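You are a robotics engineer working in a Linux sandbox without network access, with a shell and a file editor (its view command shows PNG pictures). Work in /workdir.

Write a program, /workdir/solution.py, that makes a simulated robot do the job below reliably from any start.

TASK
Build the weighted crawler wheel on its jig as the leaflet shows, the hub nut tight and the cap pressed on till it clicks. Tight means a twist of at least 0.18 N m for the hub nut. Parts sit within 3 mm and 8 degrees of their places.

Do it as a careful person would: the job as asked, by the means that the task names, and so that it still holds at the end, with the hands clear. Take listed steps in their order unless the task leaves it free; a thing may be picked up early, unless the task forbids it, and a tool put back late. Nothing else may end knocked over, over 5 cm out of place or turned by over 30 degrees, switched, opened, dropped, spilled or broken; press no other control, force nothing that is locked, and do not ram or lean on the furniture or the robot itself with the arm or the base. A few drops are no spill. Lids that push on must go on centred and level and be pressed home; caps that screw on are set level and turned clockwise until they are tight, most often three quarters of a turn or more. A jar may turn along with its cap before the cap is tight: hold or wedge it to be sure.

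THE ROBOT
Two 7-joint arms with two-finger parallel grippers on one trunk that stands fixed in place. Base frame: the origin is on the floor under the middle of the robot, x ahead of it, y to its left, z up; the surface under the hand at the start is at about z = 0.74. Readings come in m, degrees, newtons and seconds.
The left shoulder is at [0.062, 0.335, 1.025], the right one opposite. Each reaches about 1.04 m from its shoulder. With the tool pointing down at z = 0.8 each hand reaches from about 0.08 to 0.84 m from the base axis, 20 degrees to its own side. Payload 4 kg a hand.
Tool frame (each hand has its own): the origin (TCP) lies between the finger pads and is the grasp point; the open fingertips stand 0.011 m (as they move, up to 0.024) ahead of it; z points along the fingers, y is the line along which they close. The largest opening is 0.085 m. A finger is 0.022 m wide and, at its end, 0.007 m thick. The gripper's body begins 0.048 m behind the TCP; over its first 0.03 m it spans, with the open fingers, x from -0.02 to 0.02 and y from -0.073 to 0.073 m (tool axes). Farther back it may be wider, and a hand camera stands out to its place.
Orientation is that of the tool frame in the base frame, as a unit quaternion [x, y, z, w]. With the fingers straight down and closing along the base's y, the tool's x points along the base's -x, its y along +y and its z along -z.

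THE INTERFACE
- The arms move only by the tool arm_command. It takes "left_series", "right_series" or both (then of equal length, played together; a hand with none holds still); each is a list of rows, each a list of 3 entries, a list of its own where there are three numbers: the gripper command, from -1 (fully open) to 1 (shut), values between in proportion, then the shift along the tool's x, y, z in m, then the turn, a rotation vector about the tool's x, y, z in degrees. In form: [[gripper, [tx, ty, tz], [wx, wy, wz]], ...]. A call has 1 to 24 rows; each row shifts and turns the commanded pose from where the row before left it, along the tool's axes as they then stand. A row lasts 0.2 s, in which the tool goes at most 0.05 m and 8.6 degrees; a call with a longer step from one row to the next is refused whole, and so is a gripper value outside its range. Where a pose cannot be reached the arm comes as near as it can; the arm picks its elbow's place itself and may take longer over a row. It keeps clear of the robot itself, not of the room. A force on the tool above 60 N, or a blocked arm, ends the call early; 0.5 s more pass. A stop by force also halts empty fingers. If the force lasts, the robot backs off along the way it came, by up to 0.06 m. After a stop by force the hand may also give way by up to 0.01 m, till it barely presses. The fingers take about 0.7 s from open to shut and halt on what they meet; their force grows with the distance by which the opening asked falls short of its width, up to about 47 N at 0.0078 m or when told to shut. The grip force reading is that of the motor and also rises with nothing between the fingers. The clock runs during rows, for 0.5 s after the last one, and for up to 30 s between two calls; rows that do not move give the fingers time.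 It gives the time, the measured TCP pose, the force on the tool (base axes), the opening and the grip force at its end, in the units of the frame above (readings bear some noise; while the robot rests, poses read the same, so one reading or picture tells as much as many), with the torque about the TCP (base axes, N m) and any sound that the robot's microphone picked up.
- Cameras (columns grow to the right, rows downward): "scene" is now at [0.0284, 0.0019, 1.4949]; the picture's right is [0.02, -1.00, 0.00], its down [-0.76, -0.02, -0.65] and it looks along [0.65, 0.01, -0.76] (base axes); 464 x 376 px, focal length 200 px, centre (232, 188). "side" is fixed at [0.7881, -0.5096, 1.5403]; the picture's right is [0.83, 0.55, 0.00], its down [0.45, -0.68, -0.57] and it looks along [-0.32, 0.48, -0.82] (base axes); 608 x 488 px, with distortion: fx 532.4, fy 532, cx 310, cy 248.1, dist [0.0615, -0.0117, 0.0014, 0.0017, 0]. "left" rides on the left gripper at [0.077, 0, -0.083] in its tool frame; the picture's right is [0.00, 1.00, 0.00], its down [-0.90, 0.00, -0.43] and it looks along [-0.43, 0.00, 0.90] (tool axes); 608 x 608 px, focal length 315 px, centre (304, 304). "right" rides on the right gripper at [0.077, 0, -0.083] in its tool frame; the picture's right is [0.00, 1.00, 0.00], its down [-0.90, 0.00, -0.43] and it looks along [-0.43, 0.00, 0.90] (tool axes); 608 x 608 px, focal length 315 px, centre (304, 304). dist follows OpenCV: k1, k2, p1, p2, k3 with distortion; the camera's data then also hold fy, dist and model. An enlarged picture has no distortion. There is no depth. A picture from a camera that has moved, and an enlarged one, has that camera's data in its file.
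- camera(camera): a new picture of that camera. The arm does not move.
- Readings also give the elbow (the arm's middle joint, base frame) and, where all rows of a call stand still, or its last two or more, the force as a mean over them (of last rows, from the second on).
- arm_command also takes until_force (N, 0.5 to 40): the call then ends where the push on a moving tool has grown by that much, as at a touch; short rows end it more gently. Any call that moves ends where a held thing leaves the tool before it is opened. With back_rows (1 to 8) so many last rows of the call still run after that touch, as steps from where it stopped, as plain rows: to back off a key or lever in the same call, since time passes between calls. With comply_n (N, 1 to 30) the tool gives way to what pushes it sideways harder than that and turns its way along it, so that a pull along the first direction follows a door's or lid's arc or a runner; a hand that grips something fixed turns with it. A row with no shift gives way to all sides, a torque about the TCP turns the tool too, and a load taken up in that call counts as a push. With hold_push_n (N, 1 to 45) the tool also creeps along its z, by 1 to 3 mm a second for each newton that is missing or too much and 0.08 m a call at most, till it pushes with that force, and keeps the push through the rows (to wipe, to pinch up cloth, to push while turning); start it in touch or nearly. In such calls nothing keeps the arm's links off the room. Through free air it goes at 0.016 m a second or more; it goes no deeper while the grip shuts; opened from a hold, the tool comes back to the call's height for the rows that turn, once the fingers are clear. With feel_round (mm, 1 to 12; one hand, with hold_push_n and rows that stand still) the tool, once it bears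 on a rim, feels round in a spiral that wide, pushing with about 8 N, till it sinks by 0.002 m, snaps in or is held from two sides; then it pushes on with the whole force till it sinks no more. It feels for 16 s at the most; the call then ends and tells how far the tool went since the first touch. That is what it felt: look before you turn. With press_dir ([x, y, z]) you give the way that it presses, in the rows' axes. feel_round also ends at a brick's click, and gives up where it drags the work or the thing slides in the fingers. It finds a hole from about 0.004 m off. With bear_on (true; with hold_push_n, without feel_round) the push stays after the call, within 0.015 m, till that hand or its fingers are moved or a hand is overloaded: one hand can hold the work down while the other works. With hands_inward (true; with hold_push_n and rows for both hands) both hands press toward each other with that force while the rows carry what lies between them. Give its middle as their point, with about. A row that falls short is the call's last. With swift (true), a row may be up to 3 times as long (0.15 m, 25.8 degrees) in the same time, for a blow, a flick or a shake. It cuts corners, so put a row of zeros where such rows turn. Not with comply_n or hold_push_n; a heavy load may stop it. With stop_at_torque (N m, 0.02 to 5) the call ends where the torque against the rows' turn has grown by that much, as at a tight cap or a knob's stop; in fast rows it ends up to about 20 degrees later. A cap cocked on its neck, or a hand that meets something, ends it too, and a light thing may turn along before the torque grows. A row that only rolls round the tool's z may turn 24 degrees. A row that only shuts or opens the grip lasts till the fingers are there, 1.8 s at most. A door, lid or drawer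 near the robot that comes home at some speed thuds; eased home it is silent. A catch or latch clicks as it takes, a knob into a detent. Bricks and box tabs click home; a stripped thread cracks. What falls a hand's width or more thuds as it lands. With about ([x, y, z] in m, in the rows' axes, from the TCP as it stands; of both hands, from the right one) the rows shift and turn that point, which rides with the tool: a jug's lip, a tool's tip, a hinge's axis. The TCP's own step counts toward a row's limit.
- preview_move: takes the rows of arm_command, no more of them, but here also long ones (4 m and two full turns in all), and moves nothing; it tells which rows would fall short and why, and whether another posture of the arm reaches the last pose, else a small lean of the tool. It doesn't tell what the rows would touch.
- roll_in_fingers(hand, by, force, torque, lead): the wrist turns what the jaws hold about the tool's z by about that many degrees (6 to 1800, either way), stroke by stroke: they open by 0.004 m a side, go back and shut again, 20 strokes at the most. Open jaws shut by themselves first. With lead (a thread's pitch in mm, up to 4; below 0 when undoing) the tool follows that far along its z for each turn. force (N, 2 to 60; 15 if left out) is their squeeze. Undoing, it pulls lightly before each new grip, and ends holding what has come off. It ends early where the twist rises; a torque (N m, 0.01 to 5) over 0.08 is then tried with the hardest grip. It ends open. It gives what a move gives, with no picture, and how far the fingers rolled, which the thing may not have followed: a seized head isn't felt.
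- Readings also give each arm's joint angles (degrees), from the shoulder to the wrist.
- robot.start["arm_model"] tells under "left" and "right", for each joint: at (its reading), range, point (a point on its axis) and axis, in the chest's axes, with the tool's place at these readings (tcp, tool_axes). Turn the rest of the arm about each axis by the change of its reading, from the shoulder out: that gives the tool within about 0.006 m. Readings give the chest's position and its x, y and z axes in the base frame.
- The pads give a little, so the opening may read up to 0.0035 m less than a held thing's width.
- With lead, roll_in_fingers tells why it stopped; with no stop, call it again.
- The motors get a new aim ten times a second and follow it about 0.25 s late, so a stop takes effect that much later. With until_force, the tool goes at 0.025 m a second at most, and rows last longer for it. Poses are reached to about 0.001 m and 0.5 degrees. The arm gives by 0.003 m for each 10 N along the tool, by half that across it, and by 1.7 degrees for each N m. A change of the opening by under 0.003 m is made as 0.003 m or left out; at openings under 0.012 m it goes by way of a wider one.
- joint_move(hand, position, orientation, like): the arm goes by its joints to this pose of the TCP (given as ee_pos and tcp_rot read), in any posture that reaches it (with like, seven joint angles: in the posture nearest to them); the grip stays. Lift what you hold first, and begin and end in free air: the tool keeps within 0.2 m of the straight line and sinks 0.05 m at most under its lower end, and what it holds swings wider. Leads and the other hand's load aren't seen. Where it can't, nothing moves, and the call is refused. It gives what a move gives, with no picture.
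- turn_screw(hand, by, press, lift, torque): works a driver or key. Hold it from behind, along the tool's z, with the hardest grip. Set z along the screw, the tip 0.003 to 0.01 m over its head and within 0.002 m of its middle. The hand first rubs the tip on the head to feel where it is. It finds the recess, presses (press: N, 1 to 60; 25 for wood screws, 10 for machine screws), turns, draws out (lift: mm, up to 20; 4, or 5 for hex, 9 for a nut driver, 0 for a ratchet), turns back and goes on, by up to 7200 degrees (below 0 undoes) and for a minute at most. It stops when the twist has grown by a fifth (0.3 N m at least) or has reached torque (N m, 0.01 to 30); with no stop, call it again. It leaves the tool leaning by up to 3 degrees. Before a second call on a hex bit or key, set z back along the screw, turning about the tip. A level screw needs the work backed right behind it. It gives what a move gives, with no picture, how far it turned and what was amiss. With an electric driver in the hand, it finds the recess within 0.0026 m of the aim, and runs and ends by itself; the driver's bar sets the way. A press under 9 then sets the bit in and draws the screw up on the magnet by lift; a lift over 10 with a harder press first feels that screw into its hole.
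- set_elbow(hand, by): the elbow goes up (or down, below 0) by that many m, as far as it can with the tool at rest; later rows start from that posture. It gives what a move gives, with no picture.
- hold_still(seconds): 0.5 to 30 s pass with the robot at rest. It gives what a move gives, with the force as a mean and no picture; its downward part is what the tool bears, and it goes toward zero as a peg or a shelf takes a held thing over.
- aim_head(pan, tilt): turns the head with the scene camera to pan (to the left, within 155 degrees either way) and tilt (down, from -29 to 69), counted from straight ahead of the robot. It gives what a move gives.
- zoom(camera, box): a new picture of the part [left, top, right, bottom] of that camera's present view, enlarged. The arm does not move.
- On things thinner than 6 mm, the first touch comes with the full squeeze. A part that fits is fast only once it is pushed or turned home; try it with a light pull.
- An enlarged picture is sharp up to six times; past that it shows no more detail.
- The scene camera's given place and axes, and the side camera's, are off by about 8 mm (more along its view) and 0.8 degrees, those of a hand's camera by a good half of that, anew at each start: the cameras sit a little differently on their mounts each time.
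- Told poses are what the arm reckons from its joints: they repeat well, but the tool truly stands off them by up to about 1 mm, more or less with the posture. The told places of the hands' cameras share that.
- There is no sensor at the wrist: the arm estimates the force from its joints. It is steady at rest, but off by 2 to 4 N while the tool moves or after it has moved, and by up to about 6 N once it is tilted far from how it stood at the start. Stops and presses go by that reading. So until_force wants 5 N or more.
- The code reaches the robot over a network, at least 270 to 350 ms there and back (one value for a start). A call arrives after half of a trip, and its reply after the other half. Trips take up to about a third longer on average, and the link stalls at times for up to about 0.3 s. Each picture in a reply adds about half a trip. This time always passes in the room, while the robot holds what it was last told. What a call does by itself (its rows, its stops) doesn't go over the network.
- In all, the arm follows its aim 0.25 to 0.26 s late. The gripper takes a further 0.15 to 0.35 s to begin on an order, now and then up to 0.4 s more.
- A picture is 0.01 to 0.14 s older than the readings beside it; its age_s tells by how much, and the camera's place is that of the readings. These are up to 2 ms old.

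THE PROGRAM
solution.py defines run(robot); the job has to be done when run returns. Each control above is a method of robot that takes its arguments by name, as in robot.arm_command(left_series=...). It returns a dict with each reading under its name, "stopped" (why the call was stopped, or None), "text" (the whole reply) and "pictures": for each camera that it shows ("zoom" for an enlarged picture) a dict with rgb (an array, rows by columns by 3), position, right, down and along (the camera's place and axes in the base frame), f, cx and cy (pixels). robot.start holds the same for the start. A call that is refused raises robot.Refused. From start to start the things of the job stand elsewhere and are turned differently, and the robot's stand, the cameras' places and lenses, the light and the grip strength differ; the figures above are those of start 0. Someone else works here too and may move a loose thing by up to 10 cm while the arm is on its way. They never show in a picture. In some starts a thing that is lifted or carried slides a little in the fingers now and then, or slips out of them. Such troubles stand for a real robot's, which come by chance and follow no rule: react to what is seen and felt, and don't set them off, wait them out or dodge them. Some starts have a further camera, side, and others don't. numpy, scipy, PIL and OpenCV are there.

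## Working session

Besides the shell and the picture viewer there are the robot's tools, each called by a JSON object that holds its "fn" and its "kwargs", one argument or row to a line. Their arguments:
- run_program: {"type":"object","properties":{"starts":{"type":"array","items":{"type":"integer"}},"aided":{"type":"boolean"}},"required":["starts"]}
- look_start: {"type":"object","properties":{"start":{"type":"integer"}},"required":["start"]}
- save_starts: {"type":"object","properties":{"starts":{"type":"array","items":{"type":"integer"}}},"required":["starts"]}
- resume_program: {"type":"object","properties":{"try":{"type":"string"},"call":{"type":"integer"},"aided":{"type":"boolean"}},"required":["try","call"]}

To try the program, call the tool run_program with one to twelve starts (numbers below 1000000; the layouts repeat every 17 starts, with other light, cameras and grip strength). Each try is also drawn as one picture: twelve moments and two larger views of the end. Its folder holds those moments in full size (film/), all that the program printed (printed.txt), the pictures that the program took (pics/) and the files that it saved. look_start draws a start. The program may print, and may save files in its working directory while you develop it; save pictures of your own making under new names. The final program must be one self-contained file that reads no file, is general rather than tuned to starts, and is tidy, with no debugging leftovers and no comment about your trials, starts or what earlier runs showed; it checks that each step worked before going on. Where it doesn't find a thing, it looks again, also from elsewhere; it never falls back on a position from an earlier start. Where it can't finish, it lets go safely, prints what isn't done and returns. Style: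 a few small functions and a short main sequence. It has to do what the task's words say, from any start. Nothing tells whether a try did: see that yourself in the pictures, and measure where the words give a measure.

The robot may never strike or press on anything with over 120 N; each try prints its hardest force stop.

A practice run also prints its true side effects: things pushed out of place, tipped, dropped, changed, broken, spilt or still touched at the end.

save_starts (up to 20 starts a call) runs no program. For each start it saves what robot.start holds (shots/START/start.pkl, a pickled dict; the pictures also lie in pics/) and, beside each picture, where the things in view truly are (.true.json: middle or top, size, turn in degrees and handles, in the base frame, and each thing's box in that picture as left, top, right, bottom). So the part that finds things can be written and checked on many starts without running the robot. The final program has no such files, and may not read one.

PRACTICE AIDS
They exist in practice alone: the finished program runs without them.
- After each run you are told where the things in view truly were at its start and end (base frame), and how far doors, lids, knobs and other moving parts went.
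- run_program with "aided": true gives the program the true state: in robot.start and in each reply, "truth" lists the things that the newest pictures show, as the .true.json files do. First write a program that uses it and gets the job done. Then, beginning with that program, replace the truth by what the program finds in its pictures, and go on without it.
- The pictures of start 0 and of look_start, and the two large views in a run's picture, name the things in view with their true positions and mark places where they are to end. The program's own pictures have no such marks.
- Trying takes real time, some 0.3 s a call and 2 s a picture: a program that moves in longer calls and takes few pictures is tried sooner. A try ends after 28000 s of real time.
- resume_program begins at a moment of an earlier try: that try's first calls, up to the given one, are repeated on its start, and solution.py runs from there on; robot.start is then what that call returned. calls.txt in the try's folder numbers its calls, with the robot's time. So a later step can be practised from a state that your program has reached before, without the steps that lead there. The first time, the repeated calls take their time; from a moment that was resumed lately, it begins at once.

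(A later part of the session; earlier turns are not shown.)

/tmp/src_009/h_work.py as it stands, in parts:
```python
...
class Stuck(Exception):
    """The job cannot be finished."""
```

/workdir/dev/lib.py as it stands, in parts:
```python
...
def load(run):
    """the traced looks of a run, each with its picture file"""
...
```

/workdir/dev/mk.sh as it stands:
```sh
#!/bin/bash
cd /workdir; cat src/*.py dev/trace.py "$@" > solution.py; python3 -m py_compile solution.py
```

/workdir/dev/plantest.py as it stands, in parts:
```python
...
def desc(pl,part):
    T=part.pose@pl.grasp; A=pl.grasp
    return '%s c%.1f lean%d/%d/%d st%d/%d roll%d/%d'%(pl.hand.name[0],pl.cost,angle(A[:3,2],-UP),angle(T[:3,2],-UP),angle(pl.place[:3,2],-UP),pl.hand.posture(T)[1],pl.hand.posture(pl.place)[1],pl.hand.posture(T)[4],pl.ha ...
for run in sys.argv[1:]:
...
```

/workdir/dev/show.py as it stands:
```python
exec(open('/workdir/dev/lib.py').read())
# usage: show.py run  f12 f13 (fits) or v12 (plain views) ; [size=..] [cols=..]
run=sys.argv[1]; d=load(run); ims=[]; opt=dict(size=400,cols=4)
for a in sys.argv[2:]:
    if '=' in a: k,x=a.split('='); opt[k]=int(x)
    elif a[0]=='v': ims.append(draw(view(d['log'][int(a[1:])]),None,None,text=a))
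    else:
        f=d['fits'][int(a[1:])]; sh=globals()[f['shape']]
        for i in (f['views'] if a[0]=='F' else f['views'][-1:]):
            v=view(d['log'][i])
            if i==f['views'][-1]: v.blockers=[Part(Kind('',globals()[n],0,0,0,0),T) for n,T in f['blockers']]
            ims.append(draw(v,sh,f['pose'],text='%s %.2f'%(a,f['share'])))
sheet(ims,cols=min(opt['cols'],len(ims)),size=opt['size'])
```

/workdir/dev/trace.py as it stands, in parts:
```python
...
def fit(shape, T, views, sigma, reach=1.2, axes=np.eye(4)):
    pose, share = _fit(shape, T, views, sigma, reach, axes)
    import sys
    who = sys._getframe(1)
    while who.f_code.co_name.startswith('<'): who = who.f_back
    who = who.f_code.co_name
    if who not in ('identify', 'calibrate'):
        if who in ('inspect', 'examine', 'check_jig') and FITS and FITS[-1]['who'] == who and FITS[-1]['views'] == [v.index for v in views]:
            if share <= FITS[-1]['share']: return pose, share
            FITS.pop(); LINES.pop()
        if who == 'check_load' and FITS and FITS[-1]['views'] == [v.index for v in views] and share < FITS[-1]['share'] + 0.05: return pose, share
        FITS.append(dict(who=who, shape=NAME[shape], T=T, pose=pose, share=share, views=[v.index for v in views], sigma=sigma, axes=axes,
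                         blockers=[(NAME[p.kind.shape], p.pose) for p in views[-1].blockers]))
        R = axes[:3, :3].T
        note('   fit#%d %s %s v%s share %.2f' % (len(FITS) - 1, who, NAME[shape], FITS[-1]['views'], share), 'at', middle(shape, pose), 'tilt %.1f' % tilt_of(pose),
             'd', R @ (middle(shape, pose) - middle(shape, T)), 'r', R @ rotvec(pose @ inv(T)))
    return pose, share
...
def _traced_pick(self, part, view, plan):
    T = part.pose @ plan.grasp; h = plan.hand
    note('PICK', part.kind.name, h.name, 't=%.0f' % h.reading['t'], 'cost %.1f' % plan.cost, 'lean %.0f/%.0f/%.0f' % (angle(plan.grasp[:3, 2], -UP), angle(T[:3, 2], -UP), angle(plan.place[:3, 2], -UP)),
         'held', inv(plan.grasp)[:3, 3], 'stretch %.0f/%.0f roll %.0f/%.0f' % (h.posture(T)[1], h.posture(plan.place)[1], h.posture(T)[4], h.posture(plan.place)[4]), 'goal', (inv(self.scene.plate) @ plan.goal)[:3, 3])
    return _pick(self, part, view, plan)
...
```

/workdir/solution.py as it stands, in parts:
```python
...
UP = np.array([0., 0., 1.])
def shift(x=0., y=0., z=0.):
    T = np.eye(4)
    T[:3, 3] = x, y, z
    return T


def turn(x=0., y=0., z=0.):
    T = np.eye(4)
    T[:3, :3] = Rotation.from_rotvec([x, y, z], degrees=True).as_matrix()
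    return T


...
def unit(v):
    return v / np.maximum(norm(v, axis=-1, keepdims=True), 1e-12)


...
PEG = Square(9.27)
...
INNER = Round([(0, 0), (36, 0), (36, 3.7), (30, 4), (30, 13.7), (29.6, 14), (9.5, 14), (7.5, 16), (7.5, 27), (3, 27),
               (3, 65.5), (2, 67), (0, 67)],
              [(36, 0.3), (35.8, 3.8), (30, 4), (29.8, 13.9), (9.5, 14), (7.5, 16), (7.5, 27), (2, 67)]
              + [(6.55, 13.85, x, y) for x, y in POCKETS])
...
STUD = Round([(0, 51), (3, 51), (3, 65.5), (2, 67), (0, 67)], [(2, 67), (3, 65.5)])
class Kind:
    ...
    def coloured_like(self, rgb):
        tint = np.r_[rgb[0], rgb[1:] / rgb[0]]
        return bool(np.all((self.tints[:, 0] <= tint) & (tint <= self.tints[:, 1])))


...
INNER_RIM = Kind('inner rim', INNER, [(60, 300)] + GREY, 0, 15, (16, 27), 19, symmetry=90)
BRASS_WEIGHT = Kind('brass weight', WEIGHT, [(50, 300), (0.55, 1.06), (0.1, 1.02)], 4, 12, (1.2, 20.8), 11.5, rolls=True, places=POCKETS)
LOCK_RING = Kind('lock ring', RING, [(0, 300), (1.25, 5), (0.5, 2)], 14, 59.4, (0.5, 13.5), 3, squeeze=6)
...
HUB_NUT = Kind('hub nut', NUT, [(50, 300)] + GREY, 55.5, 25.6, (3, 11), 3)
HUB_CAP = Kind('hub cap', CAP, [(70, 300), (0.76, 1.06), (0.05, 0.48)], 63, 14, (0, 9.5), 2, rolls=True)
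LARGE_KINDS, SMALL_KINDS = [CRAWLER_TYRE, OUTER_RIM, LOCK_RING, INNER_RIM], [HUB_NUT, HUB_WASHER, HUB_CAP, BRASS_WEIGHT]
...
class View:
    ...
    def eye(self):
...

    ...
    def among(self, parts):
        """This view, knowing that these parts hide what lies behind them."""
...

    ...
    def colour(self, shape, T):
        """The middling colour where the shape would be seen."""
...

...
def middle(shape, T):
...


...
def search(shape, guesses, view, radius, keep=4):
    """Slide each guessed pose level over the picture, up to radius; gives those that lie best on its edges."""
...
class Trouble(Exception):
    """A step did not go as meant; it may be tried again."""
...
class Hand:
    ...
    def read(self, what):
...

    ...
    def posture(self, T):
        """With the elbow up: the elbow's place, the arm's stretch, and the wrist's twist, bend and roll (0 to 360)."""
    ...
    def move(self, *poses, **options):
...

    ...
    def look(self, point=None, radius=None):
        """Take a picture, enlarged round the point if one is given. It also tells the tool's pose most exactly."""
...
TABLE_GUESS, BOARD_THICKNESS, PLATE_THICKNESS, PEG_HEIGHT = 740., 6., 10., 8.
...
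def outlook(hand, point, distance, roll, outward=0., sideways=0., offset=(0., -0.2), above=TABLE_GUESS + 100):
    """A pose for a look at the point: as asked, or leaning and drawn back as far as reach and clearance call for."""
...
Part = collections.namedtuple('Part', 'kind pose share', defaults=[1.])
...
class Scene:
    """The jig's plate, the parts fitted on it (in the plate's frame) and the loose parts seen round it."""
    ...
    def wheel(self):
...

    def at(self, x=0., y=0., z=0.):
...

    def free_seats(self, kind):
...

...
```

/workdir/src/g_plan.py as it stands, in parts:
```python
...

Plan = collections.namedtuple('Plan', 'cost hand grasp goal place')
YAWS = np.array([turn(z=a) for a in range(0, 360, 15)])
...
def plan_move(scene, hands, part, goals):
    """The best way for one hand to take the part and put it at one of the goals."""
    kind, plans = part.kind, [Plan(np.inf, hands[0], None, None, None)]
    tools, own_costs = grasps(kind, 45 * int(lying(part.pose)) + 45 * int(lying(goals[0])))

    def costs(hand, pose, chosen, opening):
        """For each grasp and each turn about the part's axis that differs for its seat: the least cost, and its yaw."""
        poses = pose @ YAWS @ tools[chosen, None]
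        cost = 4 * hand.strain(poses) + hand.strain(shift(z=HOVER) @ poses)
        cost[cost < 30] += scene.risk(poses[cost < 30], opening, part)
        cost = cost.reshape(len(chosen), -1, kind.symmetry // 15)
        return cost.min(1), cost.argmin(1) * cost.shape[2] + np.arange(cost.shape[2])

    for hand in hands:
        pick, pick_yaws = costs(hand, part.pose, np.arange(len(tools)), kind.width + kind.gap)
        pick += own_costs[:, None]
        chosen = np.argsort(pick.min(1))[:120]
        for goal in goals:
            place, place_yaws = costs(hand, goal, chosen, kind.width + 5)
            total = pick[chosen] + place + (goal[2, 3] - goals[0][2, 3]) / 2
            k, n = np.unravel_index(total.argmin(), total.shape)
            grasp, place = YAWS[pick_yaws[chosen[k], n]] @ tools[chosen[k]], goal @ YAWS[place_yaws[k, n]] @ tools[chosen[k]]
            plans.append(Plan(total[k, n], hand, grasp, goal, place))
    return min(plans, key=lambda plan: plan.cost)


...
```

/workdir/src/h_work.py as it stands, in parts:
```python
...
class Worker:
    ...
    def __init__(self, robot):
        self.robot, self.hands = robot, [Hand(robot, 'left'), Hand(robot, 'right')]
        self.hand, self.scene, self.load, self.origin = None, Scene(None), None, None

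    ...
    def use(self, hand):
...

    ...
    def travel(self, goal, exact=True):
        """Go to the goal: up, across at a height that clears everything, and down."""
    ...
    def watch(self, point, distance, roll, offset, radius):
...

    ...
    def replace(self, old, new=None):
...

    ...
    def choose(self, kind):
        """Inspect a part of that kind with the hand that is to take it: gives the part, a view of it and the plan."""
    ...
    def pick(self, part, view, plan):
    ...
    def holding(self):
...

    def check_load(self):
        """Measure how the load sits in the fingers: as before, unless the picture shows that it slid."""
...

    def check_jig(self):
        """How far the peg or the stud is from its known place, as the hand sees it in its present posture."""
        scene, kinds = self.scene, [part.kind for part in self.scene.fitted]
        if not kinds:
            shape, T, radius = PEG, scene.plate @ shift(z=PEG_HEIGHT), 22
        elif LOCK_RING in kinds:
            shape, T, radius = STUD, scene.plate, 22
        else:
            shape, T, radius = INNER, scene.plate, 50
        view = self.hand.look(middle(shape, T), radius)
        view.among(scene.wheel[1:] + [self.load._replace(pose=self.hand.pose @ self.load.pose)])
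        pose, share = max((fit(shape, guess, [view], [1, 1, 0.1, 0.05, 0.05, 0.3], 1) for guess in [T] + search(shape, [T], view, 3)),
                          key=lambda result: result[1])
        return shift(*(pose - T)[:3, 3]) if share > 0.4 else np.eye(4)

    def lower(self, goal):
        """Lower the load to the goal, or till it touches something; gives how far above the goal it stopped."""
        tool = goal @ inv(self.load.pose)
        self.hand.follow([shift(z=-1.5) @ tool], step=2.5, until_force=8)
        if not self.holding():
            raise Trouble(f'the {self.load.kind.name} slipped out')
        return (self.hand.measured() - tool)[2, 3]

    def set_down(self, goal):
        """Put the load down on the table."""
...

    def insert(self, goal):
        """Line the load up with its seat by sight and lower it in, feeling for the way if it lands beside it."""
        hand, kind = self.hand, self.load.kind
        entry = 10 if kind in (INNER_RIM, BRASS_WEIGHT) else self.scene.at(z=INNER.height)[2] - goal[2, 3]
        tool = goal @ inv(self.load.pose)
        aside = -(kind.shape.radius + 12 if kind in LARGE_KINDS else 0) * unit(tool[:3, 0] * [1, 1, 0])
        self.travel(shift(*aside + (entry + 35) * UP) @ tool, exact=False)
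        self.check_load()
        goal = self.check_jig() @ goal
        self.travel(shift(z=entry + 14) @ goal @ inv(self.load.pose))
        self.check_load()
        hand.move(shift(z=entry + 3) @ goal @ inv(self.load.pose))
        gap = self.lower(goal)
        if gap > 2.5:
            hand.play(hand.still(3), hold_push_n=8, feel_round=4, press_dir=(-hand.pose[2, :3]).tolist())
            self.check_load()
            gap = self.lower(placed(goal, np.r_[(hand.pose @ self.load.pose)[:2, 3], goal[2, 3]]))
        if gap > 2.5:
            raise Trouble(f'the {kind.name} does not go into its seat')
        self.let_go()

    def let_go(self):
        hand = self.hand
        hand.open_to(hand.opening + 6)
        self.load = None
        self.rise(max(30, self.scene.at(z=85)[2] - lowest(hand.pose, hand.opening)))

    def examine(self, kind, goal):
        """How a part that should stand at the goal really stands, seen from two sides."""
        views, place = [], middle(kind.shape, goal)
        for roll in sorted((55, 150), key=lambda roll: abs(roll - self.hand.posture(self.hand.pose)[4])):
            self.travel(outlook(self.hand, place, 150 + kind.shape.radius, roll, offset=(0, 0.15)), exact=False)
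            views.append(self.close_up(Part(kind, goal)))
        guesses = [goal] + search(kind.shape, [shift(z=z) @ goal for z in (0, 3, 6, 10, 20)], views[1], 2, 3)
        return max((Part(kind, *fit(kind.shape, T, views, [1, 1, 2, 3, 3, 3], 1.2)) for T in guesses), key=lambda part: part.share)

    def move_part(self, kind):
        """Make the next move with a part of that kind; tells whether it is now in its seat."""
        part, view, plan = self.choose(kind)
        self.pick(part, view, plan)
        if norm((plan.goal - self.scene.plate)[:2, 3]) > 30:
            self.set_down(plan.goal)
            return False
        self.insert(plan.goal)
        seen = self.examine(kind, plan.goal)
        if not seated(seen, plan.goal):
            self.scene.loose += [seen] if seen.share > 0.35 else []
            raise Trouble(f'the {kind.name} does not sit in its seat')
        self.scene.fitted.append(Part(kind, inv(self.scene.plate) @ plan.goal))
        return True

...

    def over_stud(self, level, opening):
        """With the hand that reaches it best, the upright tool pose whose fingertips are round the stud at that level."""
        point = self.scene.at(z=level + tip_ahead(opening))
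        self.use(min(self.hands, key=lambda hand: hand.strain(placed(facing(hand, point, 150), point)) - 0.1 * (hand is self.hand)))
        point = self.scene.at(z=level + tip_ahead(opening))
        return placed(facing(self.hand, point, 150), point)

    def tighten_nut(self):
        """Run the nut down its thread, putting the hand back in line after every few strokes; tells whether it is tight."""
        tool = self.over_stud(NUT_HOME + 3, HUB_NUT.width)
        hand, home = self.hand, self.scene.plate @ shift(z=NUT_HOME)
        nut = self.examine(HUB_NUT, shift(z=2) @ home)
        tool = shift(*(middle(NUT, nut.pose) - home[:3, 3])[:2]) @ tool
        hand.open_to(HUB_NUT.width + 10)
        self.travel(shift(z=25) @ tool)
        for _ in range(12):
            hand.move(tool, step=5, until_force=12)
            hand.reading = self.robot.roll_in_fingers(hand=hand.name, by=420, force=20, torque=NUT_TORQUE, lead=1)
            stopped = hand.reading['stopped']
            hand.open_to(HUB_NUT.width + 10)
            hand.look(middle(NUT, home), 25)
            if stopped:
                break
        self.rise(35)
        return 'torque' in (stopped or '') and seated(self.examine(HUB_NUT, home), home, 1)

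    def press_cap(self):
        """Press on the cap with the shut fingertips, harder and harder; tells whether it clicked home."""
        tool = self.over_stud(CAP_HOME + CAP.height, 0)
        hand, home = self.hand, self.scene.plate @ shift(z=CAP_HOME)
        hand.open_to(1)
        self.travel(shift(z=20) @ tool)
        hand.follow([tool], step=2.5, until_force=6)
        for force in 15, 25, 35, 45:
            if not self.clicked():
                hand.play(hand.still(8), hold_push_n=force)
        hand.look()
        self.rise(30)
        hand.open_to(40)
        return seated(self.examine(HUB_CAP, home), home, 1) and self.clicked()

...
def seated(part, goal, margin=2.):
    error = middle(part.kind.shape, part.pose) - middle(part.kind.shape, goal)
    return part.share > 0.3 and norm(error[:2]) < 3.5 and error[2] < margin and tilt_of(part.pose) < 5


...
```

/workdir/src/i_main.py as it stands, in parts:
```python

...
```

View /tmp/m.png

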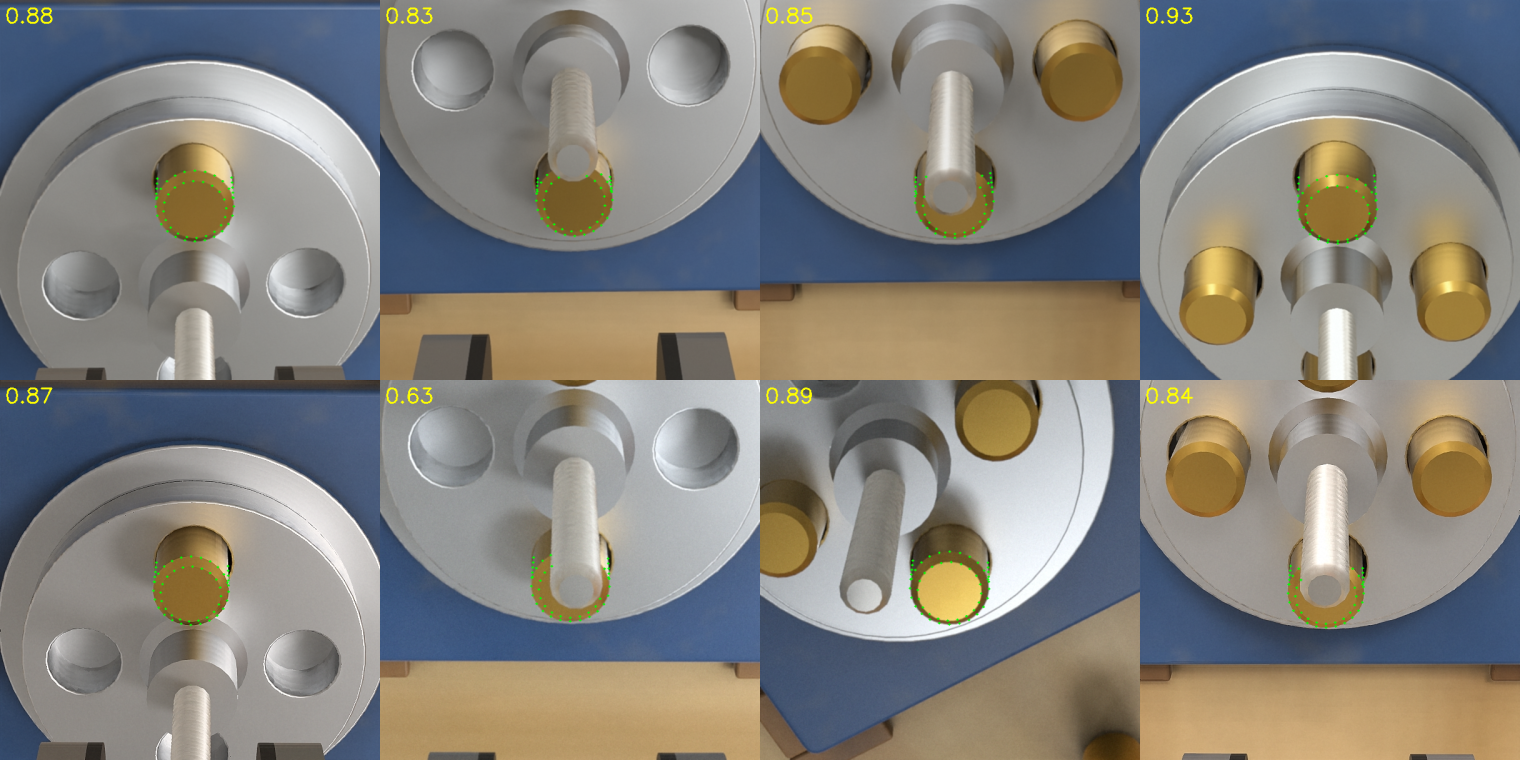

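```bash
cd /workdir && sed -i "s/Kind('',globals()\[n\],0,0,0,0)/Kind('',globals()[n],0,0,0,0,0)/" dev/show.py && python3 dev/show.py 010_start28 f9 f10 f11 size=480 cols=3; for r in runs/010_*; do echo $(basename $r) $(grep -n "PICK\|GAP" $r/trace.txt | awk '/PICK/{printf "| %s %s lean %s ", substr($2,1,1), ($4=="left"||$4=="right")?$4:$3, $9} /GAP/{printf "%s ", $3}' | cut -c1-150); done
```

```text
010_start28 | i left lean 0/0/0 -0.3 | b right lean 0/0/0 10.5 10.4 -0.2 | b right lean 0/0/0 11.0 5.4 -0.1 | b right lean 0/0/0 10.7 10.1 -0.4 | b right lean 0/0
010_start29 | i left lean 8/2/8 -0.8 | b left lean 0/0/0 7.9 1.0 | b left lean 0/0/0 10.1 9.0 -0.5 | b left lean 0/0/0 14.4 8.6 -0.9 | b left lean 0/0/0 11.7 9.6
010_start30 | i left lean 8/4/8 0.3 | b left lean 0/0/0 11.0 9.8 -1.5 | b left lean 0/0/0 11.4 9.9 -0.2 | b left lean 0/0/0 10.7 -0.3 | b left lean 0/0/0 10.3 3.6
010_start31 | i left lean 8/5/8 0.1 | b left lean 0/0/0 1.0 | b left lean 0/0/0 13.1 10.1 -0.1 | b left lean 0/0/0 10.3 -0.5 | b right lean 8/8/8 9.2 | b right le
010_start32 | i left lean 0/0/0 0.1 | b right lean 0/0/0 10.7 9.4 -1.1 | b right lean 0/0/0 9.7 9.7 -0.4 | b right lean 0/0/0 9.9 10.2 -0.2 | b right lean 0/0/0 |
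010_start33 | i left lean 0/0/0 -0.4 | b right lean 0/0/0 11.7 9.7 -0.6 | b right lean 0/0/0 11.8 10.3 -0.5 | b right lean 0/0/0 | b left lean 0/0/0 10.1 5.8 0.4
010_start34 | i right lean 0/7/0 7.5 7.6 0.0 | i right lean 0/7/0 | i right lean 0/10/0 -0.4 | b right lean 0/0/0 11.2 10.3 -0.4 | b right lean 0/0/0 12.3 10.0 0.
010_start35 | i left lean 0/0/0 -1.1 | b left lean 0/0/0 7.4 -1.6 | b left lean 0/0/0 10.3 3.5 12.6 | b right lean 0/0/0 11.2 1.2 | b right lean 0/0/0 -0.2 | b le
010_start36 | i left lean 0/0/0 0.4 | b left lean 0/0/0 -0.7 | b left lean 8/8/8 0.7 | b right lean 0/0/0 -0.7 | b right lean 0/0/0 -0.3 | b right lean 0/0/0 -0.4
010_start37 | i left lean 0/0/0 -0.4 | b right lean 0/0/0 9.7 9.4 -0.4 | b right lean 0/0/0 10.0 9.4 -0.4 | b right lean 0/0/0 10.3 8.9 -1.0 | b right lean 0/0/0
010_start38 | i left lean 0/0/0 -0.3 | b right lean 0/0/0 13.6 9.1 -0.6 | b right lean 0/0/0 12.9 9.3 -0.6 | b right lean 0/0/0 10.5 8.9 -1.0 | b right lean 0/0/0
010_start40 | i left lean 0/0/0 -0.2 | b right lean 0/0/0 0.8 | b left lean 0/0/0 -1.2 | b right lean 0/0/0 13.7 9.7 -0.3 | b right lean 0/0/0 | b right lean 0/0/
```

View /tmp/m.png

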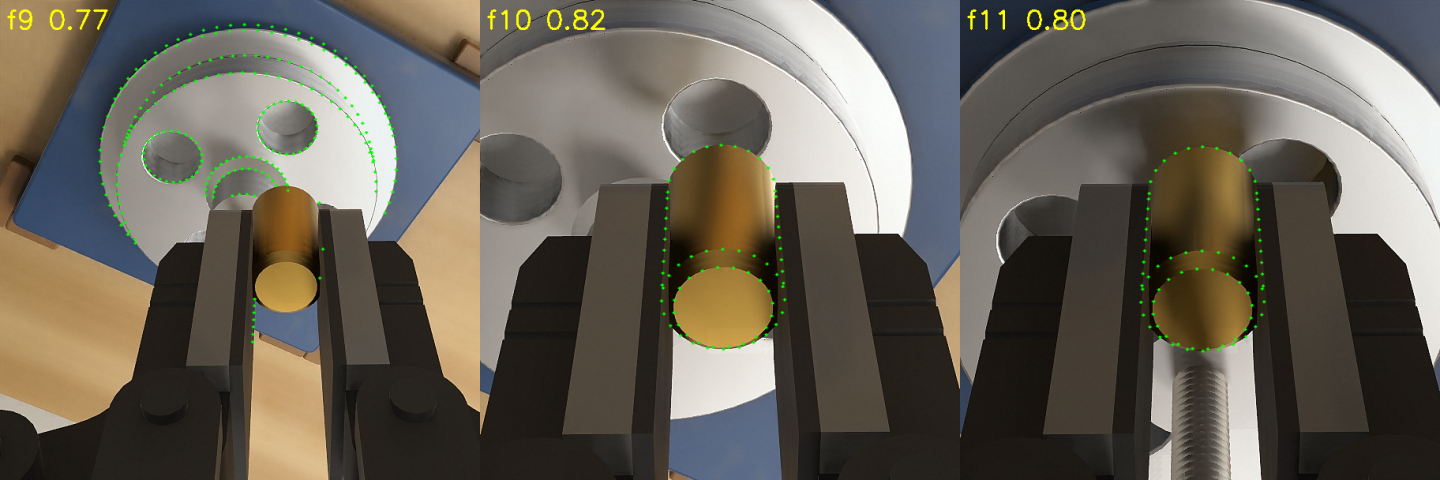

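```bash
cd /workdir && python3 - <<'E'
def sub(f,a,b):
    s=open(f).read(); assert s.count(a)==1,(f,a,s.count(a)); open(f,'w').write(s.replace(a,b))
f='src/g_plan.py'
sub(f,"'cost hand grasp goal place'","'cost hand grasp goal'")
sub(f,"hands[0], None, None, None)]","hands[0], None, None)]")
sub(f,'''            grasp, place = YAWS[pick_yaws[chosen[k], n]] @ tools[chosen[k]], goal @ YAWS[place_yaws[k, n]] @ tools[chosen[k]]
            plans.append(Plan(total[k, n], hand, grasp, goal, place))
''','''            taken, put = YAWS[pick_yaws[chosen[k], n]], YAWS[place_yaws[k, n]]
            plans.append(Plan(total[k, n], hand, taken @ tools[chosen[k]], goal @ put @ inv(taken)))
''')
f='src/h_work.py'
s=open(f).read()
a=s.index('    def check_jig(self)'); b=s.index('    def lower(self')
s=s[:a]+'''    def locate(self, shape, T, reach):
        """The level move that takes a shape on the jig from pose T to where the hand, in its present posture, sees it."""
        view = self.hand.look(middle(shape, T), 1.2 * shape.radius + 15 + reach)
        view.among([part for part in self.scene.wheel[1:] if part.kind.shape is not shape])
        if self.load:
            view.blockers.append(self.load._replace(pose=self.hand.pose @ self.load.pose))
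        guesses = [T] + search(shape, [T @ turn(z=a) for a in (0, -4, 4)], view, reach, 2)
        pose, share = max((fit(shape, guess, [view], [1, 1, 0.1, 0.05, 0.05, 2], 1) for guess in guesses), key=lambda result: result[1])
        return pose @ inv(T) if share > 0.4 else np.eye(4)

    def check_seat(self, kind, seat):
        """The seat as it is seen from above it, by the peg, the inner rim or the stud."""
        plate = self.scene.plate
        if kind is INNER_RIM:
            return self.locate(PEG, plate @ shift(z=PEG_HEIGHT), 3) @ seat
        return self.locate(INNER if kind in (BRASS_WEIGHT, LOCK_RING) else STUD, plate, 3) @ seat

    def check_jig(self):
        """Follow the jig, if its board has been pushed."""
        marks = [(part.kind.shape, part.pose) for part in self.scene.wheel if part.kind in LARGE_KINDS]
        shape, T = marks[-1] if marks else (PEG, self.scene.plate @ shift(z=PEG_HEIGHT))
        self.travel(outlook(self.hand, middle(shape, T), 200, 60), exact=False)
        moved = (self.locate(shape, T, 25) @ T - T)[:2, 3]
        if norm(moved) > 2:
            for hand in self.hands:
                hand.plate = shift(*moved) @ hand.plate
            self.use(self.hand)

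'''+s[b:]
a=s.index('    def insert(self'); b=s.index('    def let_go(self')
s=s[:a]+'''    def insert(self, seat):
        """Line the load up with its seat by sight and lower it in; if it lands on an edge, lift it and try a little aside."""
        hand, kind = self.hand, self.load.kind
        entry = 10 if kind in (INNER_RIM, BRASS_WEIGHT) else self.scene.at(z=INNER.height)[2] - seat[2, 3]
        tool = seat @ inv(self.load.pose)
        forward = unit(tool[:3, 0] * [1, 1, 0])
        aside = kind.shape.radius + 12 if kind in LARGE_KINDS else 0
        self.travel(shift(*(entry + 35) * UP - aside * forward) @ tool, exact=False)
        self.check_load()
        seat = self.check_seat(kind, seat)
        self.travel(shift(z=entry + 14) @ seat @ inv(self.load.pose))
        for nudge in 0, 0.8, -0.8, 1.6, -1.6:
            self.check_load()
            goal = shift(*nudge * forward) @ seat
            hand.move(shift(z=entry + 3) @ goal @ inv(self.load.pose))
            if self.lower(goal) < 2.5:
                return self.let_go()
            hand.move(shift(z=entry + 6) @ goal @ inv(self.load.pose), step=5)
        raise Trouble(f'the {kind.name} does not go into its seat')

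'''+s[b:]
a=s.index('    def examine(self'); b=s.index('    def over_stud(self')
s=s[:a]+'''    def examine(self, kind, seats):
        """Look at the seats from two sides: gives the part of that kind that stands best at one of them, and that seat."""
        views, place, found = [], self.scene.at(z=(middle(kind.shape, seats[0]) - self.scene.at())[2]), []
        radius = kind.shape.radius + norm(kind.seats[0][:2, 3])
        for roll in sorted((55, 150), key=lambda roll: abs(roll - self.hand.posture(self.hand.pose)[4])):
            view = self.watch(place, 150 + radius, roll, (0, 0.15), 1.2 * radius + 18)
            views.append(view.among([part for part in self.scene.wheel if part.kind is not kind or len(kind.seats) > 1]))
        for seat in seats:
            for T in [seat] + search(kind.shape, [shift(z=z) @ seat for z in (0, 3, 6, 10, 20)], views[1], 2, 3):
                pose, share = fit(kind.shape, T, views, [1, 1, 2, 3, 3, 3])
                found.append((Part(kind, pose, share * any(kind.coloured_like(view.colour(kind.shape, pose)) for view in views)), seat))
        return max(found, key=lambda item: item[0].share)

    def confirm(self, kind):
        """Tell whether one more part of that kind is in its seat, and note it."""
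        part, seat = self.examine(kind, self.scene.free_seats(kind))
        if seated(part, seat):
            self.scene.fitted.append(Part(kind, inv(self.scene.plate) @ seat))
        elif part.share > 0.45:
            self.scene.loose.append(part)
        return seated(part, seat)

    def fit_part(self, kind):
        """Make the next move with a part of that kind; tells whether it is now in its seat."""
        if self.troubled and self.confirm(kind):
            return True
        part, view, plan = self.choose(kind)
        self.pick(part, view, plan)
        if norm((plan.goal - self.scene.plate)[:2, 3]) > 30:
            self.set_down(plan.goal)
            return False
        self.insert(plan.goal)
        if not self.confirm(kind):
            raise Trouble(f'the {kind.name} does not sit in its seat')
        return True

    def get_clear(self):
        """Empty the hand; a part that is still held goes back to where it was taken from."""
        self.hand.look()
        if self.holding():
            self.set_down(self.origin)
        else:
            self.let_go()

    def attempt(self, step, *arguments):
        """Repeat a step till it tells that it is done."""
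        for _ in range(8):
            try:
                if self.troubled:
                    self.get_clear()
                    self.check_jig()
                done, self.troubled = step(*arguments), False
                if done:
                    return
            except Trouble as trouble:
                print(f'Trying again: {trouble}.')
                self.troubled = True
        raise Stuck('it did not work in several tries')

'''+s[b:]
s=s.replace("self.load, self.origin = None, Scene(None), None, None","self.load, self.origin, self.troubled = None, Scene(None), None, None, False")
s=s.replace("nut = self.examine(HUB_NUT, shift(z=2) @ home)","nut, _ = self.examine(HUB_NUT, [shift(z=2) @ home])")
s=s.replace("seated(self.examine(HUB_NUT, home), home, 1)","seated(*self.examine(HUB_NUT, [home]), 1)").replace("seated(self.examine(HUB_CAP, home), home, 1)","seated(*self.examine(HUB_CAP, [home]), 1)")
s=s.replace("error[2] < margin","-3 < error[2] < margin")
open(f,'w').write(s)
s=open('src/i_main.py').read().replace('move_part','fit_part'); open('src/i_main.py','w').write(s)
s=open('dev/trace.py').read().replace("'check_jig')","'locate')").replace('plan.place','(plan.goal @ plan.grasp)'); open('dev/trace.py','w').write(s)
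s=open('dev/plantest.py').read().replace('pl.place','(pl.goal@pl.grasp)'); open('dev/plantest.py','w').write(s)
E
dev/mk.sh; grep -n "\.place\b" solution.py
```

```text
(no output)
```

{"fn": "run_program", "kwargs": {
  "starts": [28,29,31,34,36,40],
  "aided": true
}}

```text
start 28: the program crashed; ended at 1151 s after 600 calls; force stops 0; side effects: wheel weight is still touched; picture: runs/011_start28/film.png
truly, at the start (base frame, m): inner rim middle [0.546, 0.085, 0.779], turned 2.0 degrees; brass weight middle [0.634, 0.028, 0.757], turned -35.0 degrees; brass weight middle [0.692, -0.027, 0.757], turned 148.0 degrees; brass weight middle [0.492, -0.19, 0.751], turned 135.0 degrees; brass weight middle [0.512, -0.104, 0.757], turned -67.0 degrees; green lock ring middle [0.54, 0.181, 0.753], turned -113.0 degrees; crawler tyre middle [0.701, 0.115, 0.768], turned -92.0 degrees; outer rim middle [0.67, -0.165, 0.757], turned -90.0 degrees; hub washer middle [0.616, -0.272, 0.749], turned 84.0 degrees; hub nut middle [0.586, -0.22, 0.751], turned 13.0 degrees; hub cap middle [0.697, -0.273, 0.752], turned 0.0 degrees; wheel jig middle [0.615, -0.045, 0.755], turned -90.0 degrees; wheel kit board middle [0.615, -0.045, 0.745], turned -90.0 degrees; transponder middle [0.665, 0.26, 0.748], turned -102.0 degrees; caddy middle [0.532, 0.317, 0.757], turned -90.0 degrees; folded club t-shirt middle [0.551, -0.428, 0.771], turned -89.0 degrees
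truly, at the end (base frame, m): inner rim middle [0.617, -0.046, 0.789], turned -90.0 degrees; brass weight middle [0.635, 0.028, 0.757], turned -35.0 degrees; brass weight middle [0.637, -0.041, 0.861], turned -106.0 degrees; brass weight middle [0.492, -0.19, 0.751], turned 135.0 degrees; brass weight middle [0.598, -0.046, 0.771], turned -116.0 degrees; green lock ring middle [0.541, 0.181, 0.753], turned -113.0 degrees; crawler tyre middle [0.702, 0.115, 0.768], turned -92.0 degrees; outer rim middle [0.671, -0.165, 0.757], turned -90.0 degrees; hub washer middle [0.617, -0.272, 0.749], turned 84.0 degrees; hub nut middle [0.587, -0.22, 0.751], turned 13.0 degrees; hub cap middle [0.698, -0.273, 0.752], turned 0.0 degrees; wheel jig middle [0.616, -0.046, 0.755], turned -90.0 degrees; wheel kit board middle [0.616, -0.045, 0.745], turned -90.0 degrees; wheel leaflet middle [0.885, -0.043, 0.873], turned -87.0 degrees; transponder middle [0.665, 0.26, 0.748], turned -102.0 degrees; thermometer middle [0.749, 0.26, 0.749], turned -84.0 degrees
Trying again: the brass weight does not go into its seat.
Trying again: the brass weight does not go into its seat.
Trying again: the brass weight does not go into its seat.
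Trying again: the brass weight does not go into its seat.
Trying again: the left hand fell short.
Trying again: the left hand fell short.
Trying again: the left hand fell short.
Trying again: the left hand fell short.
Trying again: the left hand fell short.
Trying again: the left hand fell short.
Trying again: the left hand fell short.
Trying again: the left hand fell short.
Stopped: it did not work in several tries. Not done: fit the brass weight, fit the brass weight, fit the brass weight, fit the lock ring, fit the tyre, fit the outer rim, fit the hub washer, fit the hub nut, tighten the hub nut, fit the hub cap, press the cap home.
Traceback (most recent call last):
  File "solution.py", line 1262, in run
    try: _run(_Robot(robot))
         ~~~~^^^^^^^^^^^^^^^
  File "solution.py", line 1173, in run
    park(worker.hand)
    ~~~~^^^^^^^^^^^^^
  File "solution.py", line 525, in park
    hand.move(shift(z=max(0, 900 - hand.pose[2, 3])) @ hand.pose)
    ~~~~~~~~~^^^^^^^^^^^^^^^^^^^^^^^^^^^^^^^^^^^^^^^^^^^^^^^^^^^^
  File "solution.py", line 477, in move
    raise Trouble(failure)
<run_path>.Trouble: the left hand fell short

start 29: the program ran to its end; ended at 1097 s after 589 calls; force stops 0; side effects: wheel weight is still touched; picture: runs/011_start29/film.png
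truly, at the start (base frame, m): inner rim middle [0.428, 0.112, 0.777], turned 61.0 degrees; brass weight middle [0.675, 0.135, 0.757], turned -81.0 degrees; brass weight middle [0.694, 0.034, 0.751], turned 43.0 degrees; brass weight middle [0.647, 0.125, 0.757], turned 88.0 degrees; brass weight middle [0.552, -0.014, 0.757], turned 180.0 degrees; green lock ring middle [0.431, 0.327, 0.75], turned 12.0 degrees; crawler tyre middle [0.568, 0.289, 0.768], turned 36.0 degrees; outer rim middle [0.637, -0.043, 0.757], turned 3.0 degrees; hub washer middle [0.613, 0.178, 0.749], turned -143.0 degrees; hub nut middle [0.663, 0.076, 0.751], turned -100.0 degrees; hub cap middle [0.539, 0.038, 0.752], turned 113.0 degrees; folded club t-shirt middle [0.501, -0.278, 0.771], turned -89.0 degrees; folded club t-shirt middle [0.499, -0.286, 0.75], turned -91.0 degrees; wheel jig middle [0.565, 0.105, 0.755], turned -90.0 degrees; caddy middle [0.482, 0.467, 0.757], turned -90.0 degrees; transponder middle [0.615, 0.41, 0.748], turned -102.0 degrees
truly, at the end (base frame, m): inner rim middle [0.562, 0.107, 0.789], turned 90.0 degrees; brass weight middle [0.673, 0.136, 0.757], turned -81.0 degrees; brass weight middle [0.562, 0.089, 0.771], turned 75.0 degrees; brass weight middle [0.298, 0.295, 1.002], turned -74.0 degrees; brass weight middle [0.55, -0.013, 0.757], turned 180.0 degrees; green lock ring middle [0.43, 0.328, 0.75], turned 12.0 degrees; crawler tyre middle [0.566, 0.29, 0.768], turned 36.0 degrees; outer rim middle [0.635, -0.042, 0.757], turned 3.0 degrees; hub washer middle [0.611, 0.179, 0.749], turned -143.0 degrees; hub nut middle [0.661, 0.077, 0.751], turned -100.0 degrees; hub cap middle [0.537, 0.039, 0.752], turned 113.0 degrees; folded club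 t-shirt middle [0.501, -0.278, 0.771], turned -89.0 degrees; folded club t-shirt middle [0.499, -0.286, 0.75], turned -91.0 degrees; caddy middle [0.482, 0.467, 0.757], turned -90.0 degrees; wheel jig middle [0.563, 0.107, 0.755], turned -90.0 degrees; wheel kit board middle [0.563, 0.106, 0.745], turned -90.0 degrees
Trying again: the brass weight does not go into its seat.
Trying again: the brass weight does not go into its seat.
Trying again: the brass weight does not go into its seat.
Trying again: the brass weight does not go into its seat.
Trying again: the brass weight does not go into its seat.
Trying again: the brass weight does not go into its seat.
Trying again: the brass weight does not go into its seat.
Trying again: the brass weight does not go into its seat.
Trying again: the brass weight does not go into its seat.
Stopped: it did not work in several tries. Not done: fit the brass weight, fit the brass weight, fit the brass weight, fit the lock ring, fit the tyre, fit the outer rim, fit the hub washer, fit the hub nut, tighten the hub nut, fit the hub cap, press the cap home.

start 31: the program ran to its end; ended at 1144 s after 516 calls; force stops 0; side effects: none; picture: runs/011_start31/film.png
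truly, at the start (base frame, m): inner rim middle [0.483, 0.257, 0.777], turned 45.0 degrees; brass weight middle [0.525, 0.123, 0.757], turned -78.0 degrees; brass weight middle [0.694, -0.082, 0.757], turned 34.0 degrees; brass weight middle [0.707, -0.031, 0.757], turned -174.0 degrees; brass weight middle [0.659, 0.235, 0.757], turned -165.0 degrees; green lock ring middle [0.555, 0.382, 0.753], turned 22.0 degrees; crawler tyre middle [0.665, 0.31, 0.768], turned -90.0 degrees; outer rim middle [0.703, 0.049, 0.757], turned -10.0 degrees; hub washer middle [0.498, 0.168, 0.747], turned 90.0 degrees; hub nut middle [0.493, 0.0, 0.747], turned 174.0 degrees; hub cap middle [0.693, 0.164, 0.752], turned -57.0 degrees; folded club t-shirt middle [0.551, -0.228, 0.771], turned -89.0 degrees; folded club t-shirt middle [0.549, -0.236, 0.75], turned -91.0 degrees; wheel jig middle [0.615, 0.155, 0.755], turned -90.0 degrees; wheel kit board middle [0.615, 0.155, 0.745], turned -90.0 degrees; caddy middle [0.532, 0.517, 0.757], turned -90.0 degrees
truly, at the end (base frame, m): inner rim middle [0.616, 0.155, 0.789], turned 89.0 degrees; brass weight middle [0.597, 0.156, 0.771], turned 40.0 degrees; brass weight middle [0.616, 0.174, 0.771], turned -27.0 degrees; brass weight middle [0.616, 0.136, 0.771], turned -80.0 degrees; brass weight middle [0.634, 0.155, 0.771], turned -76.0 degrees; green lock ring middle [0.616, 0.154, 0.777], turned -40.0 degrees; crawler tyre middle [0.615, 0.155, 0.781], turned -122.0 degrees; outer rim middle [0.615, 0.156, 0.795], turned -28.0 degrees; hub washer middle [0.616, 0.155, 0.802], turned -47.0 degrees; hub nut middle [0.616, 0.155, 0.811], turned -24.0 degrees; hub cap middle [0.616, 0.155, 0.824], turned 140.0 degrees; folded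 club t-shirt middle [0.551, -0.228, 0.771], turned -89.0 degrees; folded club t-shirt middle [0.549, -0.236, 0.75], turned -91.0 degrees; caddy middle [0.532, 0.517, 0.757], turned -90.0 degrees; wheel jig middle [0.615, 0.155, 0.755], turned -91.0 degrees; bit case lid middle [0.479, -0.61, 0.764], turned to 180.0 degrees (shut 0.0, open 180.0)
truly, parts that move: bit case lid turns from 0 (shut) to 180 (open) degrees: 180 at the start, 180 to 180 on the way, 180 at the end
Trying again: the brass weight does not sit in its seat.
Trying again: the brass weight does not sit in its seat.
Trying again: the brass weight does not sit in its seat.
The wheel is built.

start 34: the program ran to its end; ended at 1285 s after 584 calls; force stops 0; side effects: none; picture: runs/011_start34/film.png
truly, at the start (base frame, m): inner rim middle [0.485, -0.041, 0.778], turned 40.0 degrees; brass weight middle [0.57, -0.19, 0.757], turned 12.0 degrees; brass weight middle [0.743, 0.02, 0.746], turned 90.0 degrees; brass weight middle [0.656, -0.291, 0.757], turned 112.0 degrees; brass weight middle [0.699, -0.253, 0.757], turned -102.0 degrees; green lock ring middle [0.521, 0.146, 0.753], turned -52.0 degrees; crawler tyre middle [0.665, 0.11, 0.768], turned -90.0 degrees; outer rim middle [0.51, -0.151, 0.757], turned -180.0 degrees; hub washer middle [0.507, -0.284, 0.749], turned -23.0 degrees; hub nut middle [0.657, -0.171, 0.751], turned 147.0 degrees; hub cap middle [0.581, -0.122, 0.752], turned -97.0 degrees; caddy middle [0.532, 0.317, 0.757], turned -90.0 degrees; folded club t-shirt middle [0.551, -0.428, 0.771], turned -89.0 degrees; transponder middle [0.665, 0.26, 0.748], turned -102.0 degrees; folded club t-shirt middle [0.549, -0.436, 0.75],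 turned -91.0 degrees; stopwatch middle [0.671, 0.337, 0.748], turned -82.0 degrees
truly, at the end (base frame, m): inner rim middle [0.616, -0.045, 0.789], turned -2.0 degrees; brass weight middle [0.617, -0.027, 0.771], turned 12.0 degrees; brass weight middle [0.615, -0.065, 0.771], turned -2.0 degrees; brass weight middle [0.597, -0.045, 0.771], turned -174.0 degrees; brass weight middle [0.635, -0.047, 0.771], turned 137.0 degrees; green lock ring middle [0.615, -0.045, 0.777], turned -98.0 degrees; crawler tyre middle [0.616, -0.045, 0.781], turned 43.0 degrees; outer rim middle [0.616, -0.046, 0.795], turned -96.0 degrees; hub washer middle [0.615, -0.046, 0.802], turned -48.0 degrees; hub nut middle [0.616, -0.045, 0.811], turned 173.0 degrees; hub cap middle [0.616, -0.045, 0.824], turned -170.0 degrees; caddy middle [0.532, 0.317, 0.757], turned -90.0 degrees; folded club t-shirt middle [0.551, -0.428, 0.771], turned -89.0 degrees; folded club t-shirt middle [0.549, -0.436, 0.75], turned -91.0 degrees
Trying again: the inner rim does not go into its seat.
Trying again: the brass weight does not sit in its seat.
Trying again: the brass weight does not sit in its seat.
Trying again: stopped in row 3 (left hand): the held thing left the tool; the commanded pose is now the measured one.
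The wheel is built.

start 36: the program ran to its end; ended at 475 s after 247 calls; force stops 0; side effects: none; picture: runs/011_start36/film.png
truly, at the start (base frame, m): inner rim middle [0.567, 0.141, 0.779], turned -92.0 degrees; brass weight middle [0.798, 0.17, 0.751], turned 46.0 degrees; brass weight middle [0.593, -0.142, 0.757], turned 155.0 degrees; brass weight middle [0.561, 0.027, 0.757], turned 4.0 degrees; brass weight middle [0.532, 0.08, 0.751], turned 73.0 degrees; green lock ring middle [0.606, 0.246, 0.753], turned 146.0 degrees; crawler tyre middle [0.715, 0.26, 0.768], turned -90.0 degrees; outer rim middle [0.72, -0.015, 0.757], turned -90.0 degrees; hub washer middle [0.6, -0.035, 0.749], turned -132.0 degrees; hub nut middle [0.763, 0.116, 0.751], turned 14.0 degrees; hub cap middle [0.732, -0.12, 0.752], turned -154.0 degrees; folded club t-shirt middle [0.601, -0.278, 0.771], turned -89.0 degrees; folded club t-shirt middle [0.599, -0.286, 0.75], turned -91.0 degrees; caddy middle [0.582, 0.467, 0.757], turned -90.0 degrees; wheel jig middle [0.665, 0.105, 0.755], turned -90.0 degrees; wheel kit board middle [0.665, 0.105, 0.745], turned -90.0 degrees
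truly, at the end (base frame, m): inner rim middle [0.665, 0.104, 0.789], turned -90.0 degrees; brass weight middle [0.798, 0.17, 0.751], turned 46.0 degrees; brass weight middle [0.593, -0.142, 0.757], turned 155.0 degrees; brass weight middle [0.577, 0.077, 0.757], turned 6.0 degrees; brass weight middle [0.685, 0.104, 0.771], turned 74.0 degrees; green lock ring middle [0.606, 0.246, 0.753], turned 146.0 degrees; crawler tyre middle [0.715, 0.26, 0.768], turned -90.0 degrees; outer rim middle [0.72, -0.015, 0.757], turned -90.0 degrees; hub washer middle [0.6, -0.035, 0.749], turned -132.0 degrees; hub nut middle [0.763, 0.116, 0.751], turned 14.0 degrees; hub cap middle [0.732, -0.12, 0.752], turned -154.0 degrees; folded club t-shirt middle [0.601, -0.278, 0.771], turned -89.0 degrees; folded club t-shirt middle [0.599, -0.286, 0.75], turned -91.0 degrees; caddy middle [0.582, 0.467, 0.757], turned -90.0 degrees
Trying again: the brass weight does not sit in its seat.
Trying again: the left hand fell short.
Trying again: the left hand fell short.
Trying again: the left hand fell short.
Trying again: the left hand fell short.
Trying again: the left hand fell short.
Trying again: the left hand fell short.
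Trying again: the fingers missed the brass weight.
Stopped: it did not work in several tries. Not done: fit the brass weight, fit the brass weight, fit the brass weight, fit the brass weight, fit the lock ring, fit the tyre, fit the outer rim, fit the hub washer, fit the hub nut, tighten the hub nut, fit the hub cap, press the cap home.

start 40: the program ran to its end; ended at 760 s after 376 calls; force stops 0; side effects: wheel outer is still touched; picture: runs/011_start40/film.png
truly, at the start (base frame, m): inner rim middle [0.522, 0.168, 0.779], turned 110.0 degrees; brass weight middle [0.643, -0.044, 0.757], turned -109.0 degrees; brass weight middle [0.749, 0.13, 0.751], turned 81.0 degrees; brass weight middle [0.607, -0.139, 0.757], turned -33.0 degrees; brass weight middle [0.661, -0.1, 0.757], turned 83.0 degrees; green lock ring middle [0.483, 0.283, 0.751], turned -151.0 degrees; crawler tyre middle [0.655, 0.229, 0.768], turned -146.0 degrees; outer rim middle [0.723, 0.053, 0.757], turned -88.0 degrees; hub washer middle [0.68, -0.025, 0.749], turned 128.0 degrees; hub nut middle [0.493, 0.079, 0.747], turned 115.0 degrees; hub cap middle [0.742, -0.077, 0.747], turned -93.0 degrees; folded club t-shirt middle [0.551, -0.328, 0.771], turned -89.0 degrees; folded club t-shirt middle [0.549, -0.336, 0.75], turned -91.0 degrees; wheel jig middle [0.615, 0.055, 0.755], turned -90.0 degrees; wheel kit board middle [0.615, 0.055, 0.745], turned -90.0 degrees; caddy middle [0.532, 0.417, 0.757], turned -90.0 degrees
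truly, at the end (base frame, m): inner rim middle [0.616, 0.055, 0.789], turned 90.0 degrees; brass weight middle [0.597, 0.055, 0.771], turned 12.0 degrees; brass weight middle [0.616, 0.036, 0.771], turned 139.0 degrees; brass weight middle [0.616, 0.075, 0.771], turned -77.0 degrees; brass weight middle [0.634, 0.055, 0.771], turned 83.0 degrees; green lock ring middle [0.615, 0.055, 0.777], turned 103.0 degrees; crawler tyre middle [0.616, 0.056, 0.781], turned -41.0 degrees; outer rim middle [0.3, 0.294, 1.009], turned 143.0 degrees; hub washer middle [0.68, -0.025, 0.749], turned 128.0 degrees; hub nut middle [0.493, 0.079, 0.747], turned 115.0 degrees; hub cap middle [0.742, -0.077, 0.747], turned -93.0 degrees; folded club t-shirt middle [0.551, -0.328, 0.771], turned -89.0 degrees; folded club t-shirt middle [0.549, -0.336, 0.75], turned -91.0 degrees; caddy middle [0.532, 0.417, 0.757], turned -90.0 degrees
Trying again: the brass weight does not sit in its seat.
Trying again: the outer rim does not sit in its seat.
Stopped: no loose outer rim was found. Not done: fit the outer rim, fit the hub washer, fit the hub nut, tighten the hub nut, fit the hub cap, press the cap home.
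```

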